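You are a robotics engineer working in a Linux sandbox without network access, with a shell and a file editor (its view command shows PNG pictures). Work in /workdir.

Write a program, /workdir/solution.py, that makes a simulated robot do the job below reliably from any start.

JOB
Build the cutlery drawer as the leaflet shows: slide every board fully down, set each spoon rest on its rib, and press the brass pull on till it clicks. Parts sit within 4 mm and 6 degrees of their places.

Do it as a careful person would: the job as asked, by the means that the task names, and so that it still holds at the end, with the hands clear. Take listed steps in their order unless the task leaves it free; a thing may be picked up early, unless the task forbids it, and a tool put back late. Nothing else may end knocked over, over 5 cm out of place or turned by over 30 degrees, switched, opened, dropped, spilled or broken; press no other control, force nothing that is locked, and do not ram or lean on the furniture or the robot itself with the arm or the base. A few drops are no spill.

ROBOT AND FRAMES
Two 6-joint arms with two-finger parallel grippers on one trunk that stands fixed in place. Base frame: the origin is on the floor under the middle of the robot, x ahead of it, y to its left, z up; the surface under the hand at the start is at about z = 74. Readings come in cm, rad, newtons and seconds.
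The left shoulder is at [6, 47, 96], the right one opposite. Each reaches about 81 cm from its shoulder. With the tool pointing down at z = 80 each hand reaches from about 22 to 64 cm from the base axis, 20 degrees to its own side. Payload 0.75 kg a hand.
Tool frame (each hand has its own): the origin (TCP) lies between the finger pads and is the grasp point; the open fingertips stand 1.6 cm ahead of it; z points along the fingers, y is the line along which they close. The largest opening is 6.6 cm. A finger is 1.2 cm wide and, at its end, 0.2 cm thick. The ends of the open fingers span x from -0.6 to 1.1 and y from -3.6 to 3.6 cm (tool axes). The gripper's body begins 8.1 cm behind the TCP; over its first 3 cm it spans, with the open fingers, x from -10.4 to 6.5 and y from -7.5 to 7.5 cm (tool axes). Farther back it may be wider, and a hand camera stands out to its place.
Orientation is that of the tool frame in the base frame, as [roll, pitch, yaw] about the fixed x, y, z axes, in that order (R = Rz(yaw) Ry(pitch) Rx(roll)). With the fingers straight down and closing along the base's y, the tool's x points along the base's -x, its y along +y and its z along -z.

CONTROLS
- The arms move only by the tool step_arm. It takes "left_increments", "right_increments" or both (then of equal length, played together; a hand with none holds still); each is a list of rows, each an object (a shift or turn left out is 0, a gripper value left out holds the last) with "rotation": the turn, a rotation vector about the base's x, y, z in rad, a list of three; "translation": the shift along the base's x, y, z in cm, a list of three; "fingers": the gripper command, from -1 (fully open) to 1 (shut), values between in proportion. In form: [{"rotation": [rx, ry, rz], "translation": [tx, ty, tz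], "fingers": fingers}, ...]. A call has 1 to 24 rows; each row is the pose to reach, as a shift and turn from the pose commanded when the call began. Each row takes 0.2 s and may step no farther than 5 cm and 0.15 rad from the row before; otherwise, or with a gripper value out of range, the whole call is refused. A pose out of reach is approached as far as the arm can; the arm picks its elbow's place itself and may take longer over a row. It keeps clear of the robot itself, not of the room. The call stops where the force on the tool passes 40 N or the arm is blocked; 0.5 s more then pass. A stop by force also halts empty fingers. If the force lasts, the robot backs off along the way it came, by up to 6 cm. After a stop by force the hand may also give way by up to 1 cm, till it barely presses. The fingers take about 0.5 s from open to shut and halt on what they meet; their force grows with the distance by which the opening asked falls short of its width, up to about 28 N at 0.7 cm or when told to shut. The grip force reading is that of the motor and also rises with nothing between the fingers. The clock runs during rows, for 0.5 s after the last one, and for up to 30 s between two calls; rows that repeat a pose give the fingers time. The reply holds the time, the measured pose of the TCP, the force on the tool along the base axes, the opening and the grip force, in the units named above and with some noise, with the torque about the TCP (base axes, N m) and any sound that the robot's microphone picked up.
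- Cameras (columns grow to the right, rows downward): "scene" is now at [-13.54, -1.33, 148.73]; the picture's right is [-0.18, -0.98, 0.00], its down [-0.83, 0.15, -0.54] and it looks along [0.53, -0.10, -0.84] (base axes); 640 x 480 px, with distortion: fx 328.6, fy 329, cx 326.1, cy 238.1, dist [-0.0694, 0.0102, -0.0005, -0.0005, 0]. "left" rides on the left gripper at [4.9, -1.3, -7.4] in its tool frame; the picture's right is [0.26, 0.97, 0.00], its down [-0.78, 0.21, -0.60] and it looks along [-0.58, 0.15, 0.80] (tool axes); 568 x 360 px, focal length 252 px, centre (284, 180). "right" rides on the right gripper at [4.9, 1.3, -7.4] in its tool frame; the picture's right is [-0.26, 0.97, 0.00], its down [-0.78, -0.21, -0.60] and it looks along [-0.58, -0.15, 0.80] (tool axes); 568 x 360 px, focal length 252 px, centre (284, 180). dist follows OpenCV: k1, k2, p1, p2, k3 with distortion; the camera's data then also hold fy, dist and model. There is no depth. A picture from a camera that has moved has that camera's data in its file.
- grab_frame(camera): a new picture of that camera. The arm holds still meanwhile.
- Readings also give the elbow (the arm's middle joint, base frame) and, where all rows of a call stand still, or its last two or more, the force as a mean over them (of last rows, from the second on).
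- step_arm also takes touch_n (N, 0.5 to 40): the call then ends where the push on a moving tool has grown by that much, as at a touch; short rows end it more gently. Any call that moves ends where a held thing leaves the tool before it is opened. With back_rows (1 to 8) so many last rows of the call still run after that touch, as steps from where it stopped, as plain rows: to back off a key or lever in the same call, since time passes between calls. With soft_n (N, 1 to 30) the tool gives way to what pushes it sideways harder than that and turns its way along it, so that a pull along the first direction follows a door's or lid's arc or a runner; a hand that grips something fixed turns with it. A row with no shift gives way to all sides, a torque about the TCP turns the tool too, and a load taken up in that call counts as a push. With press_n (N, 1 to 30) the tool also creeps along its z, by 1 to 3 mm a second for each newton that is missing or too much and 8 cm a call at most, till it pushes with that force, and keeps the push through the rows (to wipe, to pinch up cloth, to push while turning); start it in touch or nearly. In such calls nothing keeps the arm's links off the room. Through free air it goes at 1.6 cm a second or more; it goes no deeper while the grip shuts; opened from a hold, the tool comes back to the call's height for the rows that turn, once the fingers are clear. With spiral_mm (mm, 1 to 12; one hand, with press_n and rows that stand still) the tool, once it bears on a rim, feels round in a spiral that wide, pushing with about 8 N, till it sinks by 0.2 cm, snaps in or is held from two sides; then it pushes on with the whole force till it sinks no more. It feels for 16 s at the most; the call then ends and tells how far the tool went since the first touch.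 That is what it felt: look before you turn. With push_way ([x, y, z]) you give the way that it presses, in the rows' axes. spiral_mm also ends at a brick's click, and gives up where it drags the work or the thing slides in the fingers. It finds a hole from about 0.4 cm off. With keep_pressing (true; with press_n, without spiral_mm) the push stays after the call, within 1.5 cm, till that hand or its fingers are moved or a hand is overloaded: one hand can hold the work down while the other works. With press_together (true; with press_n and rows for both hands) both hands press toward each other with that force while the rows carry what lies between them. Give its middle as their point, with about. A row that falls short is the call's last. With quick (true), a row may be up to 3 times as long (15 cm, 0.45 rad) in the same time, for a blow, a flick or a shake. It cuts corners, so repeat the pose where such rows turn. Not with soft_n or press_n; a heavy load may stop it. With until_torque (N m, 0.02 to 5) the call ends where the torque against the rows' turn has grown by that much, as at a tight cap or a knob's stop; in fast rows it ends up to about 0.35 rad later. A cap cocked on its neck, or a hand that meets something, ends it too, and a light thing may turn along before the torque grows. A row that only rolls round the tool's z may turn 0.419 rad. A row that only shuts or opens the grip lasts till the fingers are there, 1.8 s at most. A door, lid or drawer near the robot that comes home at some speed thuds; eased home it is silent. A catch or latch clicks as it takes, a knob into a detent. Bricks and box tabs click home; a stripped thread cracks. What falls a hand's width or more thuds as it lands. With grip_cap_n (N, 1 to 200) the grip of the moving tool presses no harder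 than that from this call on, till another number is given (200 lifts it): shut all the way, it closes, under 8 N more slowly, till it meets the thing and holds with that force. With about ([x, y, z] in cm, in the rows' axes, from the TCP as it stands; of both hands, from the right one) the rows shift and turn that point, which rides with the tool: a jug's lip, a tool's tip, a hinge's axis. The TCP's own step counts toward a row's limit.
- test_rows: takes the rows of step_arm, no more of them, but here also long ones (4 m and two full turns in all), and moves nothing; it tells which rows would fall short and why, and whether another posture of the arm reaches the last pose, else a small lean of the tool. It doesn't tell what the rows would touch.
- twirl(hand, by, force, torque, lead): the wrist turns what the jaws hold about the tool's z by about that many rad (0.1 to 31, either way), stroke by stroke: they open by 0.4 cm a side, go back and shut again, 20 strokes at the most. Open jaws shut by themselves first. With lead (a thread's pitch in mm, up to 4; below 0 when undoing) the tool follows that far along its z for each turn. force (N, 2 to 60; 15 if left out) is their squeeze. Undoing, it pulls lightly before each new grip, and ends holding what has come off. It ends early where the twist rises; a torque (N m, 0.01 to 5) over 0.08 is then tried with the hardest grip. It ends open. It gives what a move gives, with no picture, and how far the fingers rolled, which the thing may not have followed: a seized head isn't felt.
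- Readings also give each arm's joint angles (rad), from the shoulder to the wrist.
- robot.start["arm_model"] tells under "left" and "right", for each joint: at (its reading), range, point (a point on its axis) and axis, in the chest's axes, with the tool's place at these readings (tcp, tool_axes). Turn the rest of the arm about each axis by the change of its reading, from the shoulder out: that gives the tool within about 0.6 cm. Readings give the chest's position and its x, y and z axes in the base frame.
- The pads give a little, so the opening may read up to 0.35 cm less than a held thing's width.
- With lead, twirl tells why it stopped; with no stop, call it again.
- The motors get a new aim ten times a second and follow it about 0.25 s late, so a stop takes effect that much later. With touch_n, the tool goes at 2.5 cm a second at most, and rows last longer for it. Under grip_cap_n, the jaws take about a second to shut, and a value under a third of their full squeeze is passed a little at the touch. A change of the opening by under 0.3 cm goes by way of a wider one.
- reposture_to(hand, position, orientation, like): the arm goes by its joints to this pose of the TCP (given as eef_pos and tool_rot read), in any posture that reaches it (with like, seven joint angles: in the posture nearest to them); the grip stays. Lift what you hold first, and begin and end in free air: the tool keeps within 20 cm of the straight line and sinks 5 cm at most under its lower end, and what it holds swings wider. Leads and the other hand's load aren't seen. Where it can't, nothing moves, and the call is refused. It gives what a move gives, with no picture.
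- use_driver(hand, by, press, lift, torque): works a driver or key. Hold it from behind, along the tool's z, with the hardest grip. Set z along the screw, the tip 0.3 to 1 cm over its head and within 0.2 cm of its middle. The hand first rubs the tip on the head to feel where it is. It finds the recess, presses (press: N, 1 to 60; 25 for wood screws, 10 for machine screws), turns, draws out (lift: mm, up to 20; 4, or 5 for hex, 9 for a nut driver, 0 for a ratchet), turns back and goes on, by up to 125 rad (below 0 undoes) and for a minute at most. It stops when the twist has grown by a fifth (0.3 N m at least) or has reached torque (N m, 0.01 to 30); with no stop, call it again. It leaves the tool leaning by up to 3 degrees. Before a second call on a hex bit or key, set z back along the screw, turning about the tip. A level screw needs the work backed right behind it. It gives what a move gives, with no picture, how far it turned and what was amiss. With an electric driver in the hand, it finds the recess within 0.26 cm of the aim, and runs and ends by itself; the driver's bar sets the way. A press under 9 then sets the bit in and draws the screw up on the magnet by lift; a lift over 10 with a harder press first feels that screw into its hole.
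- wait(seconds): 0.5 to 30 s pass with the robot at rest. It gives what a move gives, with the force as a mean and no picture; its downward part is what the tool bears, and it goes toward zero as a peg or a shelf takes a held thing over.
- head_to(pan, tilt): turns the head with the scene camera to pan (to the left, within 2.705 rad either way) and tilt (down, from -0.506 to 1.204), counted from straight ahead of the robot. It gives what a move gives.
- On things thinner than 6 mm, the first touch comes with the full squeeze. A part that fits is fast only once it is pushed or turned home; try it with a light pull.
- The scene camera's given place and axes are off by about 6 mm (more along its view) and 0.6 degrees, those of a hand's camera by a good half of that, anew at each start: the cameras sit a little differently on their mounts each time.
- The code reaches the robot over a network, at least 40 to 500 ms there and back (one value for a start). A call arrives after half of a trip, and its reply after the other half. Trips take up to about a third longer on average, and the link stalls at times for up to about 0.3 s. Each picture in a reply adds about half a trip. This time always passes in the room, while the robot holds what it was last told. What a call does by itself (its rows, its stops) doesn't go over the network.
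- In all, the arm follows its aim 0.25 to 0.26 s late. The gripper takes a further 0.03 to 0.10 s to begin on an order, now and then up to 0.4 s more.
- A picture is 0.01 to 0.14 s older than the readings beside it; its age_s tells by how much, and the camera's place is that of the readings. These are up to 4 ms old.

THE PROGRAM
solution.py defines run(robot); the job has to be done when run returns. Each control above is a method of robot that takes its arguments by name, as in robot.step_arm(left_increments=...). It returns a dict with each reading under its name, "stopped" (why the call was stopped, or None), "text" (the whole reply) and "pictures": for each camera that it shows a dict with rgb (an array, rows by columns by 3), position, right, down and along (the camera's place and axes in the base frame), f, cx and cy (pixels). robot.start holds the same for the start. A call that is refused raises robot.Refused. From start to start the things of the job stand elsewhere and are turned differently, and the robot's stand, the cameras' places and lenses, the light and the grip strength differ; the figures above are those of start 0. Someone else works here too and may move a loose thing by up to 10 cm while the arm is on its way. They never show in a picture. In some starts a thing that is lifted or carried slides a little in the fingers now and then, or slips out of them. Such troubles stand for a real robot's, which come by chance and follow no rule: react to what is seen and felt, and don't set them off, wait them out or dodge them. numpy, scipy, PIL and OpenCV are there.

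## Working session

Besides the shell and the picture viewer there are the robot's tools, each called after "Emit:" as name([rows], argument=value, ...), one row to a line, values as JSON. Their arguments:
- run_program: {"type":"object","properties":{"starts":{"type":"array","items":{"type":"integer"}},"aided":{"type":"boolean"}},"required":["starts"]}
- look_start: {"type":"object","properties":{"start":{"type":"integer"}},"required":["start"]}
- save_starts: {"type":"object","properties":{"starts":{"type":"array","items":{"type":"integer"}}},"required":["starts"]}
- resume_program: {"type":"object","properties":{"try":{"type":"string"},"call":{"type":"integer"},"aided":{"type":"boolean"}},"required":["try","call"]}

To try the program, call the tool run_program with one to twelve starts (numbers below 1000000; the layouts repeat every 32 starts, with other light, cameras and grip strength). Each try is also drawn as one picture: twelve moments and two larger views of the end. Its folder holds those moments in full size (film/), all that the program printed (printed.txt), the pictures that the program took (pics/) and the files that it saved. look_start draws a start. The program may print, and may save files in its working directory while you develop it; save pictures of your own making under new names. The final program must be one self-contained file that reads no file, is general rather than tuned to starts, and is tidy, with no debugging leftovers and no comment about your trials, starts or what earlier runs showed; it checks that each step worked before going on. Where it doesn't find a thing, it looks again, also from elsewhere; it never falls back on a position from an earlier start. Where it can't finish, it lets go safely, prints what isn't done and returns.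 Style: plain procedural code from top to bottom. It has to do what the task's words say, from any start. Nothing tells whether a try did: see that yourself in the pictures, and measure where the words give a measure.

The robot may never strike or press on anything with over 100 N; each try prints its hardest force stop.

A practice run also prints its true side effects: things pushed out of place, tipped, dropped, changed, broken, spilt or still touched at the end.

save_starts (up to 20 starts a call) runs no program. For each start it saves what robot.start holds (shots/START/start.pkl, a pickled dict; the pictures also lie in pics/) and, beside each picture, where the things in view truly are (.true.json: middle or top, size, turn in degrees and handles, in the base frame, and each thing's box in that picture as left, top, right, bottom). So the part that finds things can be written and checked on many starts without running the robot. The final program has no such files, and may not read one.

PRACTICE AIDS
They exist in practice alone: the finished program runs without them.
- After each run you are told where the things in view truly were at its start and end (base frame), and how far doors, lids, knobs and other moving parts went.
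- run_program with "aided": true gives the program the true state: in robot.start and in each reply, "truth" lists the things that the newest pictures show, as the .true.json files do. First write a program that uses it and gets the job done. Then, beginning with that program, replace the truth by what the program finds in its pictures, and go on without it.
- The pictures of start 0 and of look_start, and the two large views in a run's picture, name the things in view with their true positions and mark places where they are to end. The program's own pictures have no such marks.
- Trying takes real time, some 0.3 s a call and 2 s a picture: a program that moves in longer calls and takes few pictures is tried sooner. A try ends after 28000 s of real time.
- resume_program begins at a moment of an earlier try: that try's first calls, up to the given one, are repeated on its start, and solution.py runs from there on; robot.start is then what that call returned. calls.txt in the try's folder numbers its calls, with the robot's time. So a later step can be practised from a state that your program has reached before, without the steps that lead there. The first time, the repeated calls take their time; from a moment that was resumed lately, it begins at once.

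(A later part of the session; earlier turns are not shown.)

```bash
cd /workdir; cat src/d_vision.py src/e_track.py
```

```text
# ------------------------------------------------------------------ seeing

PLATE = solid([(-40, 18.0, -65, 65, 0, 83.5, ROBOT)])          # what the arms stand on
LIMB = solid([(-3.4, 3.4, -3.4, 3.4, -3, 33, ROBOT)])


def along(start, end):
    z = (end - start) / np.linalg.norm(end - start)
    x = np.cross(z, UP + 1e-3)
    x /= np.linalg.norm(x)
    return pose(np.array([x, np.cross(z, x), z]).T, start)


def arm_bodies(hand, q, opening):
    T, elbow, wrist, _ = links(hand, q)
    key = hand, round(opening, 2)
    if key not in GRIPPERS:
        GRIPPERS[key] = gripper(*key)
    return [(W.hand[hand], GRIPPERS[key], T @ W.hand[hand].T), (None, LIMB, along(elbow, wrist)),
            (None, LIMB, along(shoulder(hand), elbow))]


GRIPPERS = {}


def bodies():
    """Frame, shape and pose of all that a camera may see."""
    every = [(thing, thing.shape, place(thing)) for thing in W.things] + [(None, PLATE, np.eye(4))]
    for hand in HANDS:
        every += arm_bodies(hand, true_joints(hand), W.opening[hand])
    return every


def hit_pieces(pieces, origin, rays):
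    """Where and through which plane each ray enters each convex piece."""
    ahead = pieces[:, :, 3] - pieces[:, :, :3] @ origin.astype(np.float32)
    near = np.full((len(rays), len(pieces)), -1e9, np.float32)
    far, side = -near, np.zeros(near.shape, np.int8)
    for k in range(6):
        slope = rays @ pieces[:, k, :3].T
        slope[np.abs(slope) < 1e-9] = 1e-9
        t = ahead[:, k] / slope
        later = (slope < 0) & (t > near)
        near, side[later] = np.where(later, t, near), k
        far = np.where(slope < 0, far, np.minimum(far, t))
    return np.where((near < far) & (near > 1.0), near, np.inf), side


def cast(scene, origin, rays):
    """For each ray the distance, material and likely brightness of what it meets, and which body that is."""
    distance = np.where(rays[:, 2] < -1e-3, (TABLE_Z - origin[2]) / np.minimum(rays[:, 2], -1e-3), 1e4) + 3
    material, light, who = np.full(len(rays), TABLE), np.full(len(rays), ALBEDO[TABLE]), np.full(len(rays), -1)
    for n, (_, shape, T) in enumerate(scene):
        o, d = (origin - T[:3, 3]) @ T[:3, :3], (rays @ T[:3, :3] + 1e-9).astype(np.float32)
        ta, tb = (shape.low - o) / d, (shape.high - o) / d
        near, far = np.minimum(ta, tb).max(1), np.maximum(ta, tb).min(1)
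        i = np.flatnonzero((near < far) & (far > 0) & (near < distance))
        if not len(i):
            continue
        t, side = hit_pieces(shape.pieces, o, d[i])
        row, piece = np.arange(len(i)), t.argmin(1)
        nearer = t[row, piece] < distance[i]
        i, row, piece = i[nearer], row[nearer], piece[nearer]
        normal, stuff = shape.pieces[piece, side[row, piece], :3], shape.materials[piece]
        stuff = np.where((stuff == GREEN) & (np.abs(normal[:, 1]) < 0.5), WOOD, stuff)
        outside = (o + d[i] * t[row, piece, None] + 0.02 * normal)[:, None]
        deep = ((outside > shape.grooves[:, :, 0]) & (outside < shape.grooves[:, :, 1])).all(2).any(1)
        distance[i], material[i], who[i] = t[row, piece], stuff, n
        light[i] = ALBEDO[stuff] * np.where(deep, 0.4, 0.7 + 0.3 * np.clip(normal @ T[2, :3], 0, 1))
    return distance, material, light, who


def make_view(name, rgb):
    lens = W.lens[name]
    if lens.dist is not None:
        maps = cv2.initUndistortRectifyMap(lens.K, np.array(lens.dist, float), None, lens.K, lens.size, cv2.CV_32FC1)
        rgb = cv2.remap(rgb, *maps, cv2.INTER_CUBIC)
    return SimpleNamespace(name=name, K=lens.K, size=lens.size, T=place(W.camera[name]),
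                           image=cv2.GaussianBlur(rgb.astype(np.float32), (0, 0), 0.6))


def take_view(name):
    return make_view(name, W.robot.grab_frame(camera=name)['pictures'][name]['rgb'])


def project(view, points):
    c = (points - view.T[:3, 3]) @ view.T[:3, :3]
    return c[..., :2] / np.maximum(c[..., 2:], 0.1) * view.K[[0, 1], [0, 1]] + view.K[:2, 2], c


def pixel_rays(view, uv):
    d = np.c_[(uv - view.K[:2, 2]) / view.K[[0, 1], [0, 1]], np.ones(len(uv))] @ view.T[:3, :3].T
    return d / np.linalg.norm(d, axis=1, keepdims=True)


def edge_samples(view, scene, wanted, gap):
    """Visible points on the edges of the wanted frames' bodies, with the contrast expected across them."""
    chosen = [n for n, body in enumerate(scene) if body[0] in wanted]
    edges = np.concatenate([carry(scene[n][2], scene[n][1].edges) for n in chosen])
    owner = np.concatenate([[n] * len(scene[n][1].edges) for n in chosen])
    (width, height), K, eye = view.size, view.K, view.T[:3, 3]
    c = project(view, edges)[1]
    first, last = np.zeros(len(edges)), np.ones(len(edges))
    for border in ([K[0, 0], 0, K[0, 2] - 3], [-K[0, 0], 0, width - 4 - K[0, 2]],
                   [0, K[1, 1], K[1, 2] - 3], [0, -K[1, 1], height - 4 - K[1, 2]]):
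        a, b = c[:, 0] @ border, c[:, 1] @ border
        t = a / np.where(np.abs(a - b) < 1e-9, 1e-9, a - b)
        first = np.where(a < 0, np.maximum(first, np.where(b < 0, 2, t)), first)
        last = np.where((b < 0) & (a >= 0), np.minimum(last, t), last)
    k = np.flatnonzero(last > first)
    ends = edges[k, :1] + np.c_[first[k], last[k]][:, :, None] * (edges[k, 1:] - edges[k, :1])
    uv, c = project(view, ends)
    span = uv[:, 1] - uv[:, 0]
    length = np.linalg.norm(span, axis=1)
    count = np.where(length > 3, np.maximum(1, (length - 2) // gap), 0).astype(int)
    e = np.repeat(np.arange(len(k)), count)
    s = (np.arange(len(e)) - np.repeat(np.cumsum(count) - count, count) + 0.5) / count[e]
    in_space = s / c[e, 1, 2] / (s / c[e, 1, 2] + (1 - s) / c[e, 0, 2])
    points, uv = ends[e, 0] + in_space[:, None] * (ends[e, 1] - ends[e, 0]), uv[e, 0] + s[:, None] * span[e]
    far = np.linalg.norm(points - eye, axis=1)
    i = np.flatnonzero(cast(scene, eye, pixel_rays(view, uv))[0] > far - 0.03)
    e, tangent = e[i], span[e[i]] / length[e[i], None]
    normal, body = tangent[:, ::-1] * [-1, 1], owner[k[e]]
    beside = cast(scene, eye, pixel_rays(view, np.vstack([uv[i] - 1.5 * normal, uv[i] + 1.5 * normal])))
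    distance, material, light, who = [x.reshape(2, -1) for x in beside]
    sign = np.where(np.isin(material, (STEEL, BRASS)).any(0), 0, np.log(light[1] / light[0]))
    keep = ((distance > far[i] - 0.6) | (who == body)).all(0) & ~((material == ROBOT) & (who != body)).any(0)
    samples = dict(points=points[i], uv=uv[i], normal=normal, tangent=tangent, body=body, edge=k[e], sign=sign,
                   half=np.minimum(gap, length[e] / count[e] - 1) / 2, material=material.T, far=far[i])
    return SimpleNamespace(**{name: values[keep] for name, values in samples.items()})


def edge_profiles(view, S, reach):
    """Strength of the edges met at each pixel step along each sample's normal, and their place between pixels."""
    line = S.uv[:, None] + np.arange(-reach - 2, reach + 3)[:, None] * S.normal[:, None]
    colour = 0
    for k in (-0.75, -0.25, 0.25, 0.75):
        at = (line + (k * S.half[:, None] * S.tangent)[:, None]).astype(np.float32)
        colour = colour + cv2.remap(view.image, at[..., 0], at[..., 1], cv2.INTER_LINEAR, None, cv2.BORDER_REPLICATE) / 4
    slope, grey = (colour[:, 2:] - colour[:, :-2]) / 2, colour.mean(2)
    size = np.sqrt((slope ** 2).mean(2))
    before, middle, after = size[:, :-2], size[:, 1:-1], size[:, 2:]
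    peak = (middle >= after) & (middle > before)
    fraction = np.where(peak, (after - before) / (2 * np.maximum(2 * middle - after - before, 1e-6)), 0)
    contrast = 3 * middle / ((grey[:, 4:] + grey[:, :-4]) / 2 + 15)
    agrees = np.sign(slope[:, 1:-1].mean(2)) * S.sign[:, None]
    worth = np.where(np.abs(S.sign)[:, None] < 0.15, 0.6, np.where(agrees > 0, 1, np.where(agrees > -0.3, 0.4, 0.05)))
    return np.where(peak, worth * contrast ** 2 / (contrast ** 2 + 0.005), 0), fraction


def attraction(strength, fraction, width):
    """For each half-pixel place on each normal: the score there, and the place of the edge that draws it."""
    steps = strength.shape[1]
    best = np.argsort(-strength, 1)[:, :max(3, steps // 4)]
    heights = np.take_along_axis(strength, best, 1).astype(np.float32)
    peaks = (best + np.take_along_axis(fraction, best, 1)).astype(np.float32)
    x = np.arange(2 * steps - 1, dtype=np.float32) / 2
    score = np.zeros((len(best), len(x)), np.float32)
    aim = np.zeros_like(score)
    for height, peak in zip(heights.T[:, :, None], peaks.T[:, :, None]):
        value = height / (1 + ((x - peak) / width) ** 2) ** 2
        aim, score = np.where(value > score, peak, aim), np.maximum(value, score)
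    return score, aim - steps // 2


def sample_twists(view, S):
    """How far each sample moves along its normal (pixels) for a twist of its body."""
    c, n = project(view, S.points)[1], S.normal * view.K[[0, 1], [0, 1]]
    g = np.c_[n / c[:, 2:], -(n * c[:, :2]).sum(1) / c[:, 2] ** 2] @ view.T[:3, :3].T
    return np.c_[g, np.cross(S.points, g)]


def sample_jacobian(view, scene, S):
    G, J, camera = sample_twists(view, S), np.zeros((len(S.uv), len(W.cov))), twist(W.camera[view.name])
    for n in np.unique(S.body):
        J[S.body == n] = G[S.body == n] @ (twist(scene[n][0]) - camera)
    return J


def sample_weights(view, S, scores):
    """The samples of one edge share most of their error."""
    together = np.bincount(S.edge, scores)[S.edge]
    return scores / (0.12 + together * (0.06 + (0.015 * view.K[0, 0] / S.far) ** 2))


def align(J, now, profiles, widths, tries):
    """Best of several robust fits; the unknowns are in standard deviations and now is how far they have moved."""
    size, reach, rows = J.shape[1], profiles[0].shape[1] // 2, np.arange(len(J))
    outer = (J[:, :, None] * J[:, None]).reshape(len(J), -1)
    X = W.random.normal(size=(tries, size)) * W.random.uniform(0.3, 1.4, (tries, 1)) - now
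    X[0] = 0
    for width in widths:
        (score, aim), trust = attraction(*profiles, width), 1 / (1 + width ** 2)
        for _ in range(3):
            moved = X.astype(np.float32) @ J.T
            at = np.clip(np.round(2 * (moved + reach)).astype(int), 0, 4 * reach)
            weight = score[rows, at] * (np.abs(moved) <= reach)
            curvature = trust * (weight @ outer).reshape(-1, size, size) + np.eye(size)
            pull = trust * (weight * (aim[rows, at] - moved)) @ J - now - X
            X = X + np.linalg.solve(curvature, pull[..., None])[..., 0]
        order = np.argsort(((X + now) ** 2).sum(1) - weight.sum(1))[:max(1, len(X) * 2 // 3)]
        X = X[order]
    return X[0]


def fit(view, wanted):
    """Corrects the estimate till the edges of the wanted frames lie on those in the picture.

    Returns for each of them the share of its edges that was found (None if too little of it is in view)."""
    root = np.linalg.cholesky((W.cov + W.cov.T) / 2 + 1e-11 * np.eye(len(W.cov)))
    moved, reach = np.zeros(len(root)), None
    for stage in ('coarse', 'medium', 'fine', 'last'):
        view.T, scene = place(W.camera[view.name]), bodies()
        S = edge_samples(view, scene, wanted, 4.0 if stage in ('fine', 'last') or len(wanted) < 2 else 7.0)
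        if len(S.uv) < 6:
            return [None] * len(wanted)
        J = sample_jacobian(view, scene, S) @ root
        if stage == 'last':
            break
        values, vectors = np.linalg.eigh(J.T @ J)
        basis = vectors[:, -int(np.clip((values > 0.05).sum(), 1, 18)):]
        if reach is None:
            reach = int(np.clip(3 * np.percentile(np.linalg.norm(J, axis=1), 90) + 2, 3, 45))
            tries = 1 if reach < 5 else 40 if reach < 12 else 150
        else:
            reach, tries = min(reach, 8 if stage == 'medium' else 4), 1
        widths = [w for w in (12, 8, 5, 3, 2, 1.3) if w <= max(reach / 2.5, 2)]
        step = align((J @ basis).astype(np.float32), basis.T @ moved, edge_profiles(view, S, reach), widths, tries)
        step = basis @ (step + basis.T @ moved) - moved
        correct(root @ step)
        moved += step
    profiles = edge_profiles(view, S, 3)
    score, aim = (table[:, 6] for table in attraction(*profiles, 1.3))
    weights = sample_weights(view, S, score * score.clip(0, 0.4) / 0.4)
    narrowed = np.linalg.inv(J.T @ (J * weights[:, None]) + np.eye(len(root)))
    step = narrowed @ (J.T @ (weights * aim) - moved)
    correct(root @ step)
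    W.cov, view.T, view.surprise = root @ narrowed @ root.T, place(W.camera[view.name]), np.linalg.norm(moved + step)
    score = attraction(*profiles, 1.3 if view.name == 'scene' else 2.2)[0][:, 6]
    shares, expected = [], np.where(np.abs(S.sign) > 0.25, 1.0, np.where(S.sign == 0, 0.4, 0.25))
    for frame in wanted:
        mine = np.isin(S.body, [n for n, body in enumerate(scene) if body[0] is frame])
        shares.append(score[mine].sum() / expected[mine].sum() if expected[mine].sum() > 4 else None)
    return shares


# ------------------------------------------------------------------ following the things

FOUND, CLEAR = 0.52, 0.68      # share of its edges from which a thing counts as seen, and as seen well
FIXED = ('left rack', 'right rack', 'stand', 'leaflet')
RESTING = spread((1, 1, 0.02), (0.1, 0.1, 5))


def add_thing(kind, parent, T, sigma):
    thing = add_frame(parent, T, np.zeros(6), kind)
    thing.seat, thing.home, thing.share = None, None, None
    put(thing, parent, T, sigma, upright=True)
    W.things.append(thing)
    return thing


def in_shell():
    return [W.shell] + [thing for thing in W.things if thing.parent is W.shell]


def allow_motion(thing, amount):
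    """Allows for a motion of the thing: by an amount of 1 as from a touch, by 3 as from a push or a slide."""
    play = min(amount, 1)
    if thing in W.held.values():
        sigma = spread((0.07 * amount ** 2, 0.01 * play, 0.12 * amount ** 2), (0.25 * play, 3 * amount, 0.12 * play))
        loosen(thing, sigma, inv(thing.T) @ shift(z=1.35))
    elif thing.seat is not None:
        half = thing.shape.high[0]
        fade(thing, thing.home, np.sqrt(1 - play ** 2), spread((0.13, 0.05, 0.02), (0.5, 1 / half, 3 / half)))
    elif thing.kind not in FIXED:
        loosen(thing, amount * RESTING / 2, upright=True)


def match(view, wanted):
    """Fits the things to a picture, with more freedom for those that have moved. Returns those that are not there."""
    start, best, weak = snapshot(), None, []
    for freedom in (0, 1, 3):
        restore(start)
        for thing in weak:
            allow_motion(thing, freedom)
        shares = fit(view, wanted)
        score = sum(share or 0 for share in shares) - 0.05 * np.sqrt(freedom) * (1 + len(weak))
        if best is None or score > best[0]:
            best = score, shares, snapshot()
        poor = [thing for thing, share in zip(wanted, best[1]) if share is not None and share < (CLEAR, FOUND + 0.08)[freedom > 0]
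                and thing.seat is None and thing is not W.held.get(view.name)]
        weak += [thing for thing in poor if thing not in weak]
        if not poor:
            break
    restore(best[2])
    for thing, share in zip(wanted, best[1]):
        thing.share = share
    lost = [thing for thing in wanted if thing.share is not None and thing.share < FOUND]
    if any(thing.share < FOUND - 0.1 or thing in weak for thing in lost):
        restore(start)
        seen = [thing for thing in wanted if is_seen(thing)]
        if seen:
            fit(view, seen)
    return lost


def look(camera, wanted=None):
    wanted = wanted or [thing for thing in W.things if thing.kind not in FIXED]
    for thing in wanted:
        allow_motion(thing, 0.05)
    return match(take_view(camera), wanted)


def is_seen(thing):
    return (thing.share or 0) >= FOUND


def calibrate(hand, rgb):
    """Finds from the fingers in its picture how a hand's camera sits on its mount."""
    view, start, results = make_view(hand, rgb), snapshot(), []
    for _ in range(8):
        restore(start)
        results.append((fit(view, [W.hand[hand]])[0] or 0, snapshot()))
        if results[-1][0] > 0.93:
            break
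    share, state = max(results, key=lambda result: result[0])
    restore(state if share > 0.75 else start)
    return share > 0.75
```

```bash
cd /workdir; cat src/f_motion.py src/g_plan.py
```

```text
# ------------------------------------------------------------------ room to move
# Hands, arms and loads are sets of spheres (x, y, z, radius); the things are boxes.

def hand_spheres(hand, opening):
    spheres = [(5.9, 1.5 * MIRROR[hand], -8, 1.7)] + [(x, 0, -12.6, 3.0) for x in (-4, -6.3, -8.6)]
    spheres += [(x, y, -9.5, 1.8) for x in (-1.1, 1.3) for y in np.linspace(-6, 6, 6)]
    spheres += [(0, 0, z, 3.7) for z in (-13, -17, -21)]
    for back in (0.15, 0.5, 0.95, 1.5, 2.2, 3.0, 4.0, 5.2, 6.6, 8.2):
        radius = 0.1 + 0.17 * back
        for x in np.linspace(radius - 0.35 - 0.33 * min(back, 7), 0.8 + 0.21 * back - radius, 3):
            spheres += [(x, s * (opening / 2 + 0.09 * back + radius), 1.62 - back, radius) for s in (-1, 1)]
    return np.array(spheres)


def moved(T, spheres):
    """The spheres at one or many poses."""
    points = spheres[:, :3] @ np.swapaxes(T[..., :3, :3], -1, -2) + T[..., None, :3, 3]
    return np.concatenate([points, np.broadcast_to(spheres[:, 3:], points.shape[:-1] + (1,))], -1)


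def arm_spheres(hand, joints):
    """Spheres of the arm, the hand and what it holds, for a list of postures."""
    riding, load = hand_spheres(hand, W.opening[hand]), W.held[hand]
    if load:
        riding = np.vstack([riding, np.pad(carry(load.T, load.shape.outline), ((0, 0), (0, 1)))])
    tool, elbow, wrist = [np.array(x) for x in zip(*[links(hand, q)[:3] for q in joints])]
    limbs = [a + (elbow - a) * share for a in (wrist, shoulder(hand)) for share in np.linspace(0.15, 1, 6)]
    return np.concatenate([moved(tool, riding), np.pad(np.stack(limbs, 1), ((0, 0), (0, 0), (0, 1)), constant_values=4.5)], 1)


def box_distance(points, low, high):
    beyond = np.maximum(low - points, points - high)
    return np.sqrt((np.maximum(beyond, 0) ** 2).sum(-1)) + np.minimum(beyond.max(-1), 0)


def obstacles(but=()):
    standing = [thing for thing in W.things if thing not in but and thing not in W.held.values()]
    return [(thing.shape, place(thing)) for thing in standing] + [(PLATE, np.eye(4))]


def room(spheres, things, floor=TABLE_Z):
    """For each set of spheres, its least distance from the table and from the things."""
    points, radius = spheres[..., :3], spheres[..., 3]
    gap = points[..., 2] - floor
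    for shape, T in things:
        local = (points - T[:3, 3]) @ T[:3, :3]
        distance = box_distance(local, shape.low, shape.high)
        near = distance - radius < 3
        distance[near] = box_distance(local[near][:, None], shape.boxes[:, :, 0], shape.boxes[:, :, 1]).min(1)
        gap = np.minimum(gap, distance)
    return (gap - radius).min(-1)


def apart(spheres, others):
    """For each set of spheres, its least distance from the others; an arm's place is less sure than a thing's."""
    others = others[(others[:, 3] > 1) | (np.arange(len(others)) % 3 == 0)]
    return np.array([(cdist(s[:, :3], others[:, :3]) - s[:, 3:] - others[:, 3]).min() for s in spheres]) - 1.5


def arm_room(hand, joints):
    spheres, other = arm_spheres(hand, joints), OTHER[hand]
    return np.minimum(room(spheres, obstacles()), apart(spheres, arm_spheres(other, [true_joints(other)])[0]))


# ------------------------------------------------------------------ moving

def finger_command(opening):
    return float(np.clip(1 - opening / 3.3, -1, 1))


def step(hand, rows, **options):
    read(W.robot.step_arm(**{hand + '_increments': rows}, **options))
    return not W.reply['stopped'] and 'out of reach' not in W.reply['text']


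def send(hand, aims, opening=None, **options):
    """Commands the tool through these poses, a row or more for each. Tells whether it ran to the end."""
    poses = [W.aim[hand]]
    for T in aims:
        start, way = poses[-1], offset(poses[-1], T)
        count = int(max(np.linalg.norm(way[:3]) / 4.5, np.linalg.norm(way[3:]) / 0.135)) + 1
        poses += [between(start, T, (k + 1) / count) for k in range(count)]
    poses = poses[1:]
    while poses:
        start, rows = W.aim[hand], []
        for T in poses[:24]:
            turn = rotvec(T[:3, :3] @ start[:3, :3].T)
            if np.linalg.norm(turn) > 1.5:
                break
            rows.append({'translation': (T[:3, 3] - start[:3, 3]).tolist(), 'rotation': turn.tolist()})
            if opening is not None:
                rows[-1]['fingers'] = finger_command(opening)
        if not step(hand, rows, **options):
            W.aim[hand] = tool_at(hand, W.q[hand] + W.friction[hand][:, 0])
            return False
        W.aim[hand], poses = poses[len(rows) - 1], poses[len(rows):]
    return True


def learn_friction(hand, behind, direction, distance):
    """Takes in by how much the joints that have just moved are behind their commands."""
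    drift = np.stack([np.full(6, 0.015), DEAD_BAND / 4], 1) ** 2 * (distance + 0.005)
    cov, H = W.friction_cov[hand] + drift[:, None] * np.eye(2), np.stack([np.abs(direction), direction], 1)
    reach = (cov @ H[:, :, None])[..., 0]
    gain = reach / ((reach * H).sum(1) + 0.0015 ** 2)[:, None]
    W.friction[hand] += gain * np.clip(behind - (W.friction[hand] * H).sum(1), -0.03, 0.03)[:, None]
    W.friction[hand][:, 1] = W.friction[hand][:, 1].clip(DEAD_BAND / 3, DEAD_BAND * 2)
    W.friction_cov[hand] = cov - gain[:, :, None] * reach[:, None]


def drive(hand, path, opening=None, free=True):
    """Leads the joints along the path, with commands that allow for their sag and friction; in free air it learns these.

    Small steps of the command are followed only roughly, so it ends with a twitch of the last joint. After that
    the big joints are relieved, or they would creep on."""
    (sag, band), start, path = W.friction[hand].T, W.q[hand], np.array(path) - W.arm[hand].T
    path = np.vstack([path, path[-1], path[-1] + [0, 0, 0, 0, 0, 0.03], path[-1]])
    lead, commands = np.zeros(6), []
    for before, goal in zip(np.vstack([start, path]), path):
        lead = np.clip(lead + 6 * (goal - before), -band, band)
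        commands.append(goal + sag + lead)
    if not send(hand, [tool_at(hand, q) for q in commands + [commands[-1] - lead * [1, 1, 1, 0, 0, 0]]], opening):
        return False
    gone = W.q[hand] - start
    direction = np.where(np.abs(lead) > 0.95 * band, np.sign(lead), np.sign(gone) * (np.abs(gone) > 0.003))
    learn_friction(hand, commands[-1] - W.q[hand], direction * free, np.linalg.norm(gone))
    return True


def paced(hand, corners, pace):
    """Postures, one a row, along straight joint moves between the corners, easing in and out."""
    dense = np.vstack([np.linspace(a, b, 12, endpoint=False) for a, b in zip(corners, corners[1:])] + [corners[-1]])
    tools = [tool_at(hand, q) for q in dense]
    steps = np.array([offset(a, b) for a, b in zip(tools, tools[1:])])
    length = np.r_[0, np.cumsum(np.max([np.linalg.norm(steps[:, :3], axis=1) / 4, np.linalg.norm(steps[:, 3:], axis=1) / 0.125,
                                        np.abs(np.diff(dense, axis=0)).max(1) / 0.14], 0) + 1e-9)]
    count = int(length[-1] / pace) + 3
    speed = np.minimum(np.minimum(np.arange(count) + 1, count - np.arange(count)), 3.0)
    return np.array([np.interp(np.cumsum(speed) / speed.sum() * length[-1], length, joint) for joint in dense.T]).T


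def raised(q, angle):
    return np.clip(q + angle * np.array([0, -1, 0, 0, np.cos(q[3]), 0]), JOINT_LOW, JOINT_HIGH)


def route(hand, goal):
    """Corners of a joint path to the goal that keeps clear of everything, or None."""
    start = true_joints(hand)
    ends = arm_room(hand, [start, goal]) - 0.3
    ways = [[start, goal]] + [[start, raised(start, a), raised(goal, b), goal]
                              for a, b in ((0.1, 0.1), (0.25, 0.05), (0.05, 0.25), (0.25, 0.25), (0.45, 0.45))]
    for _ in range(40):
        via = (start + goal) / 2 + W.random.normal(size=6) * [0.4, 0.3, 0.4, 0.3, 0.3, 0.8]
        ways.append([start, raised(start, 0.15), raised(via, 0.2), raised(goal, 0.15), goal])
    for corners in ways if ends[1] > -0.3 else []:
        path = paced(hand, corners, 0.5)
        away = [np.abs(path - q).max(1) * 8 + gap for q, gap in zip((start, goal), ends)]
        if (arm_room(hand, path) > np.minimum(np.minimum(*away), 2.5)).all():
            return corners
    return None


def travel(hand, goal, opening=None):
    """Takes the arm to a posture, sending the other one away if it is in the way."""
    if np.abs(goal - true_joints(hand)).max() < 0.03:
        return True
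    corners, other = route(hand, goal), OTHER[hand]
    if corners is None and not W.held[other] and route(other, PARKED) is not None:
        park(other)
        corners = route(hand, goal)
    return corners is not None and drive(hand, paced(hand, corners, 0.75 if W.held[hand] else 1.0), opening)


def park(hand):
    """Takes the arm out of the way. There the robot is told the pose outright, so that its command is known exactly."""
    if np.abs(PARKED - true_joints(hand)).max() > 0.1 and travel(hand, PARKED):
        T = tool_at(hand, PARKED)
        angles = np.array([np.arctan2(T[2, 1], T[2, 2]), -np.arcsin(T[2, 0]), yaw_of(T)])
        read(W.robot.reposture_to(hand=hand, position=T[:3, 3].tolist(), orientation=angles.tolist(),
                                  like=np.insert(PARKED, 2, 0).tolist()))
        W.aim[hand], W.friction[hand][:, 0] = T, SAG


def joints_to(hand, frame, T, q=None):
    """The posture, near the present one, that brings the hand or what it holds to T."""
    return joints_near(hand, T @ inv(place_in(frame, W.arm[hand])), true_joints(hand) if q is None else q)


def line(hand, frame, T, stride):
    """Postures that take the hand or what it holds straight to T, by about stride a row."""
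    start, path = place(frame), [true_joints(hand)]
    way = offset(start, T)
    count = int(max(np.linalg.norm(way[:3]), 20 * np.linalg.norm(way[3:])) / stride) + 1
    for k in range(count):
        path.append(joints_to(hand, frame, between(start, T, (k + 1) / count), path[-1]))
    return path[1:]


def glide(hand, frame, T, stride=1.0, opening=None):
    return drive(hand, line(hand, frame, T, stride), opening)


def settle(hand, frame, T, tolerance, tries=4):
    """Brings the hand or what it holds to T within the tolerance. Where it can, it uses the wrist, which sticks least."""
    for _ in range(tries):
        now, q = place(frame), true_joints(hand)
        miss = offset(now, T) / tolerance
        if np.abs(miss).max() < 1:
            return True
        J = np.kron(np.eye(2), now[:3, :3].T) @ joint_twists(hand, q, now[:3, 3]) / tolerance[:, None]
        turn = np.linalg.lstsq(J[:, 3:], miss, rcond=None)[0]
        if np.abs(miss - J[:, 3:] @ turn).max() < 0.85:
            drive(hand, [q + np.r_[0, 0, 0, turn]])
        else:
            drive(hand, line(hand, frame, T, 0.5))
    return np.abs(offset(place(frame), T) / tolerance).max() < 1


def set_fingers(hand, opening):
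    step(hand, [{'fingers': finger_command(opening)}] * 2)


# ------------------------------------------------------------------ what goes where, and by which grip

QUARTER = np.pi / 2
SEATS = {                      # in the shell's frame, in the order of the leaflet
    'end board': [flat(END_X[0], 0, QUARTER, FLOOR_Z), flat(END_X[1], 0, -QUARTER, FLOOR_Z)],
    'long divider': [flat(LONG_X, y, 0, FLOOR_Z) for y in LONG_Y],
    'cross divider': [flat(x, 0, QUARTER, FLOOR_Z) for x in CROSS_X],
    'spoon rest': [flat(RIB_X, y, QUARTER, FLOOR_Z) for y in RIB_Y],
    'front': [flat(18.2, 0, QUARTER, 0.3)],
    'pull': [flat(18.2, 0, QUARTER, 7.02)]}
EITHER_WAY = ('cross divider', 'spoon rest')
ENTRY = {'end board': 6.1, 'long divider': 6.1, 'cross divider': 6.1, 'spoon rest': 4.8, 'front': 3.1, 'pull': 1.7}
GRIP_SPOTS = {                 # x of the spots, their y and z, the width there, and the opening that comes to it
    'shell': ((-12.5, -7, -2, 1, 6.7, 12.4), 11.29, 6.0, 1.22, 3.8),
    'end board': ((-2.7, -1.7, 1.7, 2.7), 0, 4.2, 0.9, 2.5),
    'long divider': ((-6, -3, 0, 2, 7), 0, 3.4, 0.6, 2.3),
    'cross divider': ((-2.73, 2.73), 0, 3.6, 0.6, 2.3),
    'spoon rest': ((0,), 0, 2.2, 2.4, 4.4),
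    'front': ((-4, 0, 4), 0, 7.2, 1.5, 3.3),
    'pull': ((0,), -1, 2.2, 4.0, 5.8)}


def grips(kind):
    """Tool poses in the thing's frame, and what speaks against each."""
    spots, y, z, _, _ = GRIP_SPOTS[kind]
    choices = list(itertools.product(spots, (y, -y) if kind == 'shell' else (y,), (1, -1), range(-36, 37, 9)))
    poses = [pose(rot_y(np.radians(lean)) @ np.diag([-side, side, -1]), (x, y, z + 1.6 * np.cos(np.radians(lean)) - 1.6))
             for x, y, side, lean in choices]
    return np.array(poses), np.array([(lean / 27) ** 2 + 0.08 * abs(x) for x, _, _, lean in choices])


def ease_at(hand, tools, lift):
    """How well the hand reaches these poses and those above them."""
    return np.minimum(joints_for(hand, tools)[1], joints_for(hand, shift(z=lift) @ tools)[1] + 0.3)


def pick_quality(hand, part):
    """For each grip: how good it is to pick the part up with; below 0 it can't be done."""
    tools = place(part) @ grips(part.kind)[0]
    spheres = hand_spheres(hand, GRIP_SPOTS[part.kind][4])
    gap = np.min([room(moved(shift(z=z) @ tools, spheres), obstacles(but=[part])) for z in (0, 1.5, 3, 5)], 0)
    return np.minimum(ease_at(hand, tools, 3.5), 10 * (gap - 0.15))


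def ways_to_seat(part, seat):
    """The hands, grips and turns by which the part can be picked up and let go in this seat, wherever the shell stands."""
    ways, (poses, costs) = [], grips(part.kind)
    built = [(thing.shape, place_in(thing, W.shell)) for thing in in_shell() if thing is not part]
    for hand in HANDS:
        quality = pick_quality(hand, part)
        spheres = hand_spheres(hand, GRIP_SPOTS[part.kind][3] + 0.8)
        for turn in (0, np.pi) if part.kind in EITHER_WAY else (0,):
            goal = SEATS[part.kind][seat] @ pose(rot_z(turn))
            clear = room(moved(goal @ poses, spheres), built, 0) > 0.25
            ways += [SimpleNamespace(part=part, seat=seat, goal=goal, hand=hand, grip=poses[k], cost=costs[k],
                                     quality=quality[k]) for k in np.flatnonzero(clear & (quality > 0))]
    return ways


def worth(way, shells):
    """How good a way is with the shell at each of these poses; below 0 it can't be done."""
    ease = np.minimum(ease_at(way.hand, shells @ (way.goal @ way.grip), ENTRY[way.part.kind] + 1), way.quality)
    return np.where(ease > 0, 3 + 2 * np.sqrt(np.clip(ease, 0, 4)) - way.cost, -1)


def open_jobs():
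    """For each step of the leaflet that isn't done: the kind of part, its free seats, and the parts still to go in."""
    jobs = []
    for kind, seats in SEATS.items():
        parts = [thing for thing in W.things if thing.kind == kind]
        free = [seat for seat in range(len(seats)) if seat not in [part.seat for part in parts]]
        if free:
            jobs.append((kind, free, [part for part in parts if part.seat is None]))
    return jobs


def best_way():
    """The best way to go on with the shell where it stands, or None."""
    _, seats, parts = open_jobs()[0]
    ways = [way for part in parts for seat in seats for way in ways_to_seat(part, seat)]
    values = [worth(way, place(W.shell)) for way in ways]
    return ways[np.argmax(values)] if ways and max(values) > 0 else None


# ------------------------------------------------------------------ where the shell should stand

CELL_TURN = np.radians(5)


def shell_routes():
    """The poses to which the shell can be slid, how long the way is, and for each the pose before it on the way."""
    origin, free = np.array([0.0, -60.0]), np.ones((200, 240), np.uint8)
    free[:37] = 0
    others = np.vstack([carry(T, shape.outline) for shape, T in obstacles(but=in_shell())[:-1]])
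    others = others[others[:, 2] < TABLE_Z + 9]
    free[tuple(np.clip(np.round((others[:, :2] - origin) * 2).astype(int), 0, (199, 239)).T)] = 0
    distance = cv2.distanceTransform(free, cv2.DIST_L2, 5) / 2
    start = place(W.shell)
    rim = np.vstack([carry(place_in(thing, W.shell), thing.shape.outline) for thing in in_shell()])[:, :2]
    corners = cv2.boxPoints(cv2.minAreaRect(rim.astype(np.float32)))
    rim = np.vstack([np.linspace(corners[k - 1], corners[k], 24, endpoint=False) for k in range(4)])
    xs = start[0, 3] + np.arange(np.floor(28 - start[0, 3]), np.ceil(66 - start[0, 3]))
    ys = start[1, 3] + np.arange(np.floor(-28 - start[1, 3]), np.ceil(22 - start[1, 3]))
    X, Y, A = np.meshgrid(xs, ys, yaw_of(start) + CELL_TURN * np.arange(72), indexing='ij')
    gap = np.full(X.shape, 9.0)
    for u, v in rim:
        i = np.round((X + u * np.cos(A[0, 0]) - v * np.sin(A[0, 0]) - origin[0]) * 2).astype(int)
        j = np.round((Y + u * np.sin(A[0, 0]) + v * np.cos(A[0, 0]) - origin[1]) * 2).astype(int)
        gap = np.minimum(gap, distance[i.clip(0, 199), j.clip(0, 239)])
    first = np.abs(xs - start[0, 3]).argmin(), np.abs(ys - start[1, 3]).argmin(), 0
    near = (np.hypot(X - X[first], Y - Y[first]) < 2.5) & (np.abs(wrap(A - A[first])) < 0.1)
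    usable = near | ((gap > 0.7) & (X > min(W.table_edge + 7, X[first])))
    number = np.where(usable, np.cumsum(usable).reshape(usable.shape) - 1, -1)
    padded = np.pad(np.pad(number, ((1, 1), (1, 1), (0, 0)), constant_values=-1), ((0, 0), (0, 0), (1, 1)), 'wrap')
    sources, targets, lengths = [], [], []
    for i, j, k in itertools.product(range(3), repeat=3):
        beside = padded[i:i + len(xs), j:j + len(ys), k:k + 72][usable]
        length = np.linalg.norm([i - 1, j - 1, 1.5 * (k - 1)]) * (1 + 3 / (gap[usable] + 0.2) ** 2)
        sources.append(np.flatnonzero(beside >= 0))
        targets.append(beside[beside >= 0])
        lengths.append(length[beside >= 0])
    graph = sparse.csr_matrix((np.concatenate(lengths), (np.concatenate(sources), np.concatenate(targets))))
    length, before = dijkstra(graph, indices=number[first], return_predecessors=True)
    poses = np.array([flat(*cell) for cell in zip(X[usable], Y[usable], A[usable])])
    return poses, np.where(gap[usable] > 1, length, np.inf), before


def better_shell_path():
    """The way to the pose in which the most of the next parts can go in."""
    poses, length, before = shell_routes()
    cells = np.flatnonzero(np.isfinite(length))
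    cells = W.random.permutation(cells)[:3000]
    score, going = -0.03 * length[cells], np.ones(len(cells), bool)
    for number, (kind, seats, parts) in enumerate(open_jobs()):
        values = []
        for seat in seats:
            ways = sorted((way for part in parts for way in ways_to_seat(part, seat)), key=lambda way: way.quality)
            ways = {(way.hand, *(way.goal @ way.grip).round(2).ravel()): way for way in ways}
            value = np.max([worth(way, poses[cells]) for way in ways.values()] + [np.full(len(cells), -1)], 0)
            values.append(np.where((poses[cells] @ SEATS[kind][seat])[:, 0, 3] > W.table_edge, value, -1))
        score += going * np.maximum(values, 0).sum(0) / (1 + 0.3 * number)
        if number == 0:
            score[np.max(values, 0) < 0] = -np.inf
        going &= np.min(values, 0) > 0
    if not len(cells) or not np.isfinite(score.max()):
        return None
    path = [cells[score.argmax()]]
    while before[path[-1]] >= 0:
        path.append(before[path[-1]])
    return poses[path[::-1]]


def hold_on_shell(path):
    """The hand and grip that take the shell farthest along the path with the least twist, and how far that is."""
    (poses, costs), options = grips('shell'), []
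    built = [(thing.shape, place_in(thing, W.shell)) for thing in in_shell()[1:]]
    tools = path[:, None] @ poses
    ahead = np.array([offset(T, path[min(k + 3, len(path) - 1)]) for k, T in enumerate(path)])[:, None]
    lever = poses[:, 0, 3] * ahead[..., 1] - poses[:, 1, 3] * ahead[..., 0]
    torque = np.abs(120 * ahead[..., 5] - lever) / (np.linalg.norm(ahead * [1, 1, 0, 0, 0, 11], axis=-1) + 1e-6)
    for hand in HANDS:
        spheres = hand_spheres(hand, GRIP_SPOTS['shell'][4])
        good = (joints_for(hand, tools)[1] > 1.2) & (room(moved(poses, spheres), built, 0) > 0.3)
        good[0] &= ease_at(hand, tools[0], 3.5) > 0.3
        for k in range(0, len(path), 3):
            good[k, good[k]] = room(moved(tools[k, good[k]], spheres), obstacles(but=in_shell())) > 0.5
        good = good.cumprod(0)
        score = (good * np.clip(1.3 - torque / 12, 0.1, 1)).sum(0) - costs
        options += [(score[k], hand, poses[k], good[:, k].sum() - 1) for k in np.flatnonzero(good.sum(0) > 1)]
    return max(options, key=lambda option: option[0])[1:] if options else None


# ------------------------------------------------------------------ where to look from

def viewpoints(hand, spots, distances, most=120):
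    """Postures, clear of everything, from which the hand's camera faces one of the spots."""
    count, lens = 15 * most, W.lens[hand]
    heading, drop = W.random.uniform(-np.pi, np.pi, count), W.random.uniform(0.35, 1.45, count)
    sight = np.c_[np.cos(heading) * np.cos(drop), np.sin(heading) * np.cos(drop), -np.sin(drop)]
    eyes = spots[W.random.integers(len(spots), size=count)] - sight * W.random.uniform(*distances, (count, 1))
    raise_aim = rot_x(np.arctan(-0.5 * lens.K[1, 2] / lens.K[1, 1]))
    cameras = np.array([pose(rot_z(a) @ rot_y(QUARTER + b) @ rot_z(roll) @ raise_aim, eye)
                        for a, b, roll, eye in zip(heading, drop, W.random.uniform(-np.pi, np.pi, count), eyes)])
    return usable(hand, cameras @ inv(place_in(W.camera[hand], W.arm[hand])), most)


def usable(hand, tools, most):
    joints, ease = joints_for(hand, tools)
    joints = joints[(ease > 1) & (np.abs(joints[:, 3]) < 1.7)][:most]
    return joints[arm_room(hand, joints) > 3] if len(joints) else joints


def expected_doubt(hand, q, part, prior):
    """How unsure the part's ends would still be, relative to the shell, after a picture from this posture."""
    now, W.q[hand] = W.q[hand], q - W.arm[hand].T
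    view = SimpleNamespace(name=hand, K=W.lens[hand].K, size=W.lens[hand].size, T=place(W.camera[hand]))
    scene = bodies()
    S = edge_samples(view, scene, [part] + in_shell(), 9.0)
    W.q[hand] = now
    G = sample_twists(view, S) @ adjoint(place(part))
    J = np.c_[G * (S.body == [body[0] for body in scene].index(part))[:, None], G]
    information = J.T @ (J * sample_weights(view, S, np.where(np.abs(S.sign) > 0.25, 1.5, 0.15))[:, None])
    information[:6, :6] += np.linalg.inv(prior)
    information[6:, 6:] += np.diag(spread(0.5, 1) ** -2)
    half = part.shape.high[0]
    return np.sqrt(np.diag(np.linalg.inv(information))[:6] @ np.array([1.3, 1.3, 1, 2, half, 1.3 * half]) ** 2)


def watch(hand, part, anew=False):
    """Takes the hand to where its camera best shows how the part lies in the shell."""
    if W.opening[hand] < 6:
        set_fingers(hand, 6.6)
    now, J = true_joints(hand), twist_in(part, W.shell)
    prior = 2 * J @ W.cov @ J.T + np.diag(spread(0.1, (0.3, 1.5, 0.3)) ** 2)
    ends = carry(place(part), [(x * part.shape.high[0], 0, 1) for x in (-0.8, -0.3, 0.3, 0.8)])
    joints, options = viewpoints(hand, ends, (14, 32), 160)[:45], []
    if not anew and arm_room(hand, [now])[0] > 3:
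        options.append((0.9 * expected_doubt(hand, now, part, prior), now))
    for _ in range(2):
        for q in joints:
            if not anew or np.linalg.norm(offset(tool_at(hand, now), tool_at(hand, q))[:3]) > 8:
                options.append((expected_doubt(hand, q, part, prior) * (1 + 0.05 * np.abs(q - now).max()), q))
        options.sort(key=lambda option: option[0])
        nearby = [tool_at(hand, q) @ nudge(W.random.normal(size=6) * spread(2.5, 9)) for _, q in options[:4] * 12]
        joints = usable(hand, np.array(nearby), 48)[:20] if nearby else []
    return any(route(hand, q) is not None and travel(hand, q) for _, q in options[:6])
```

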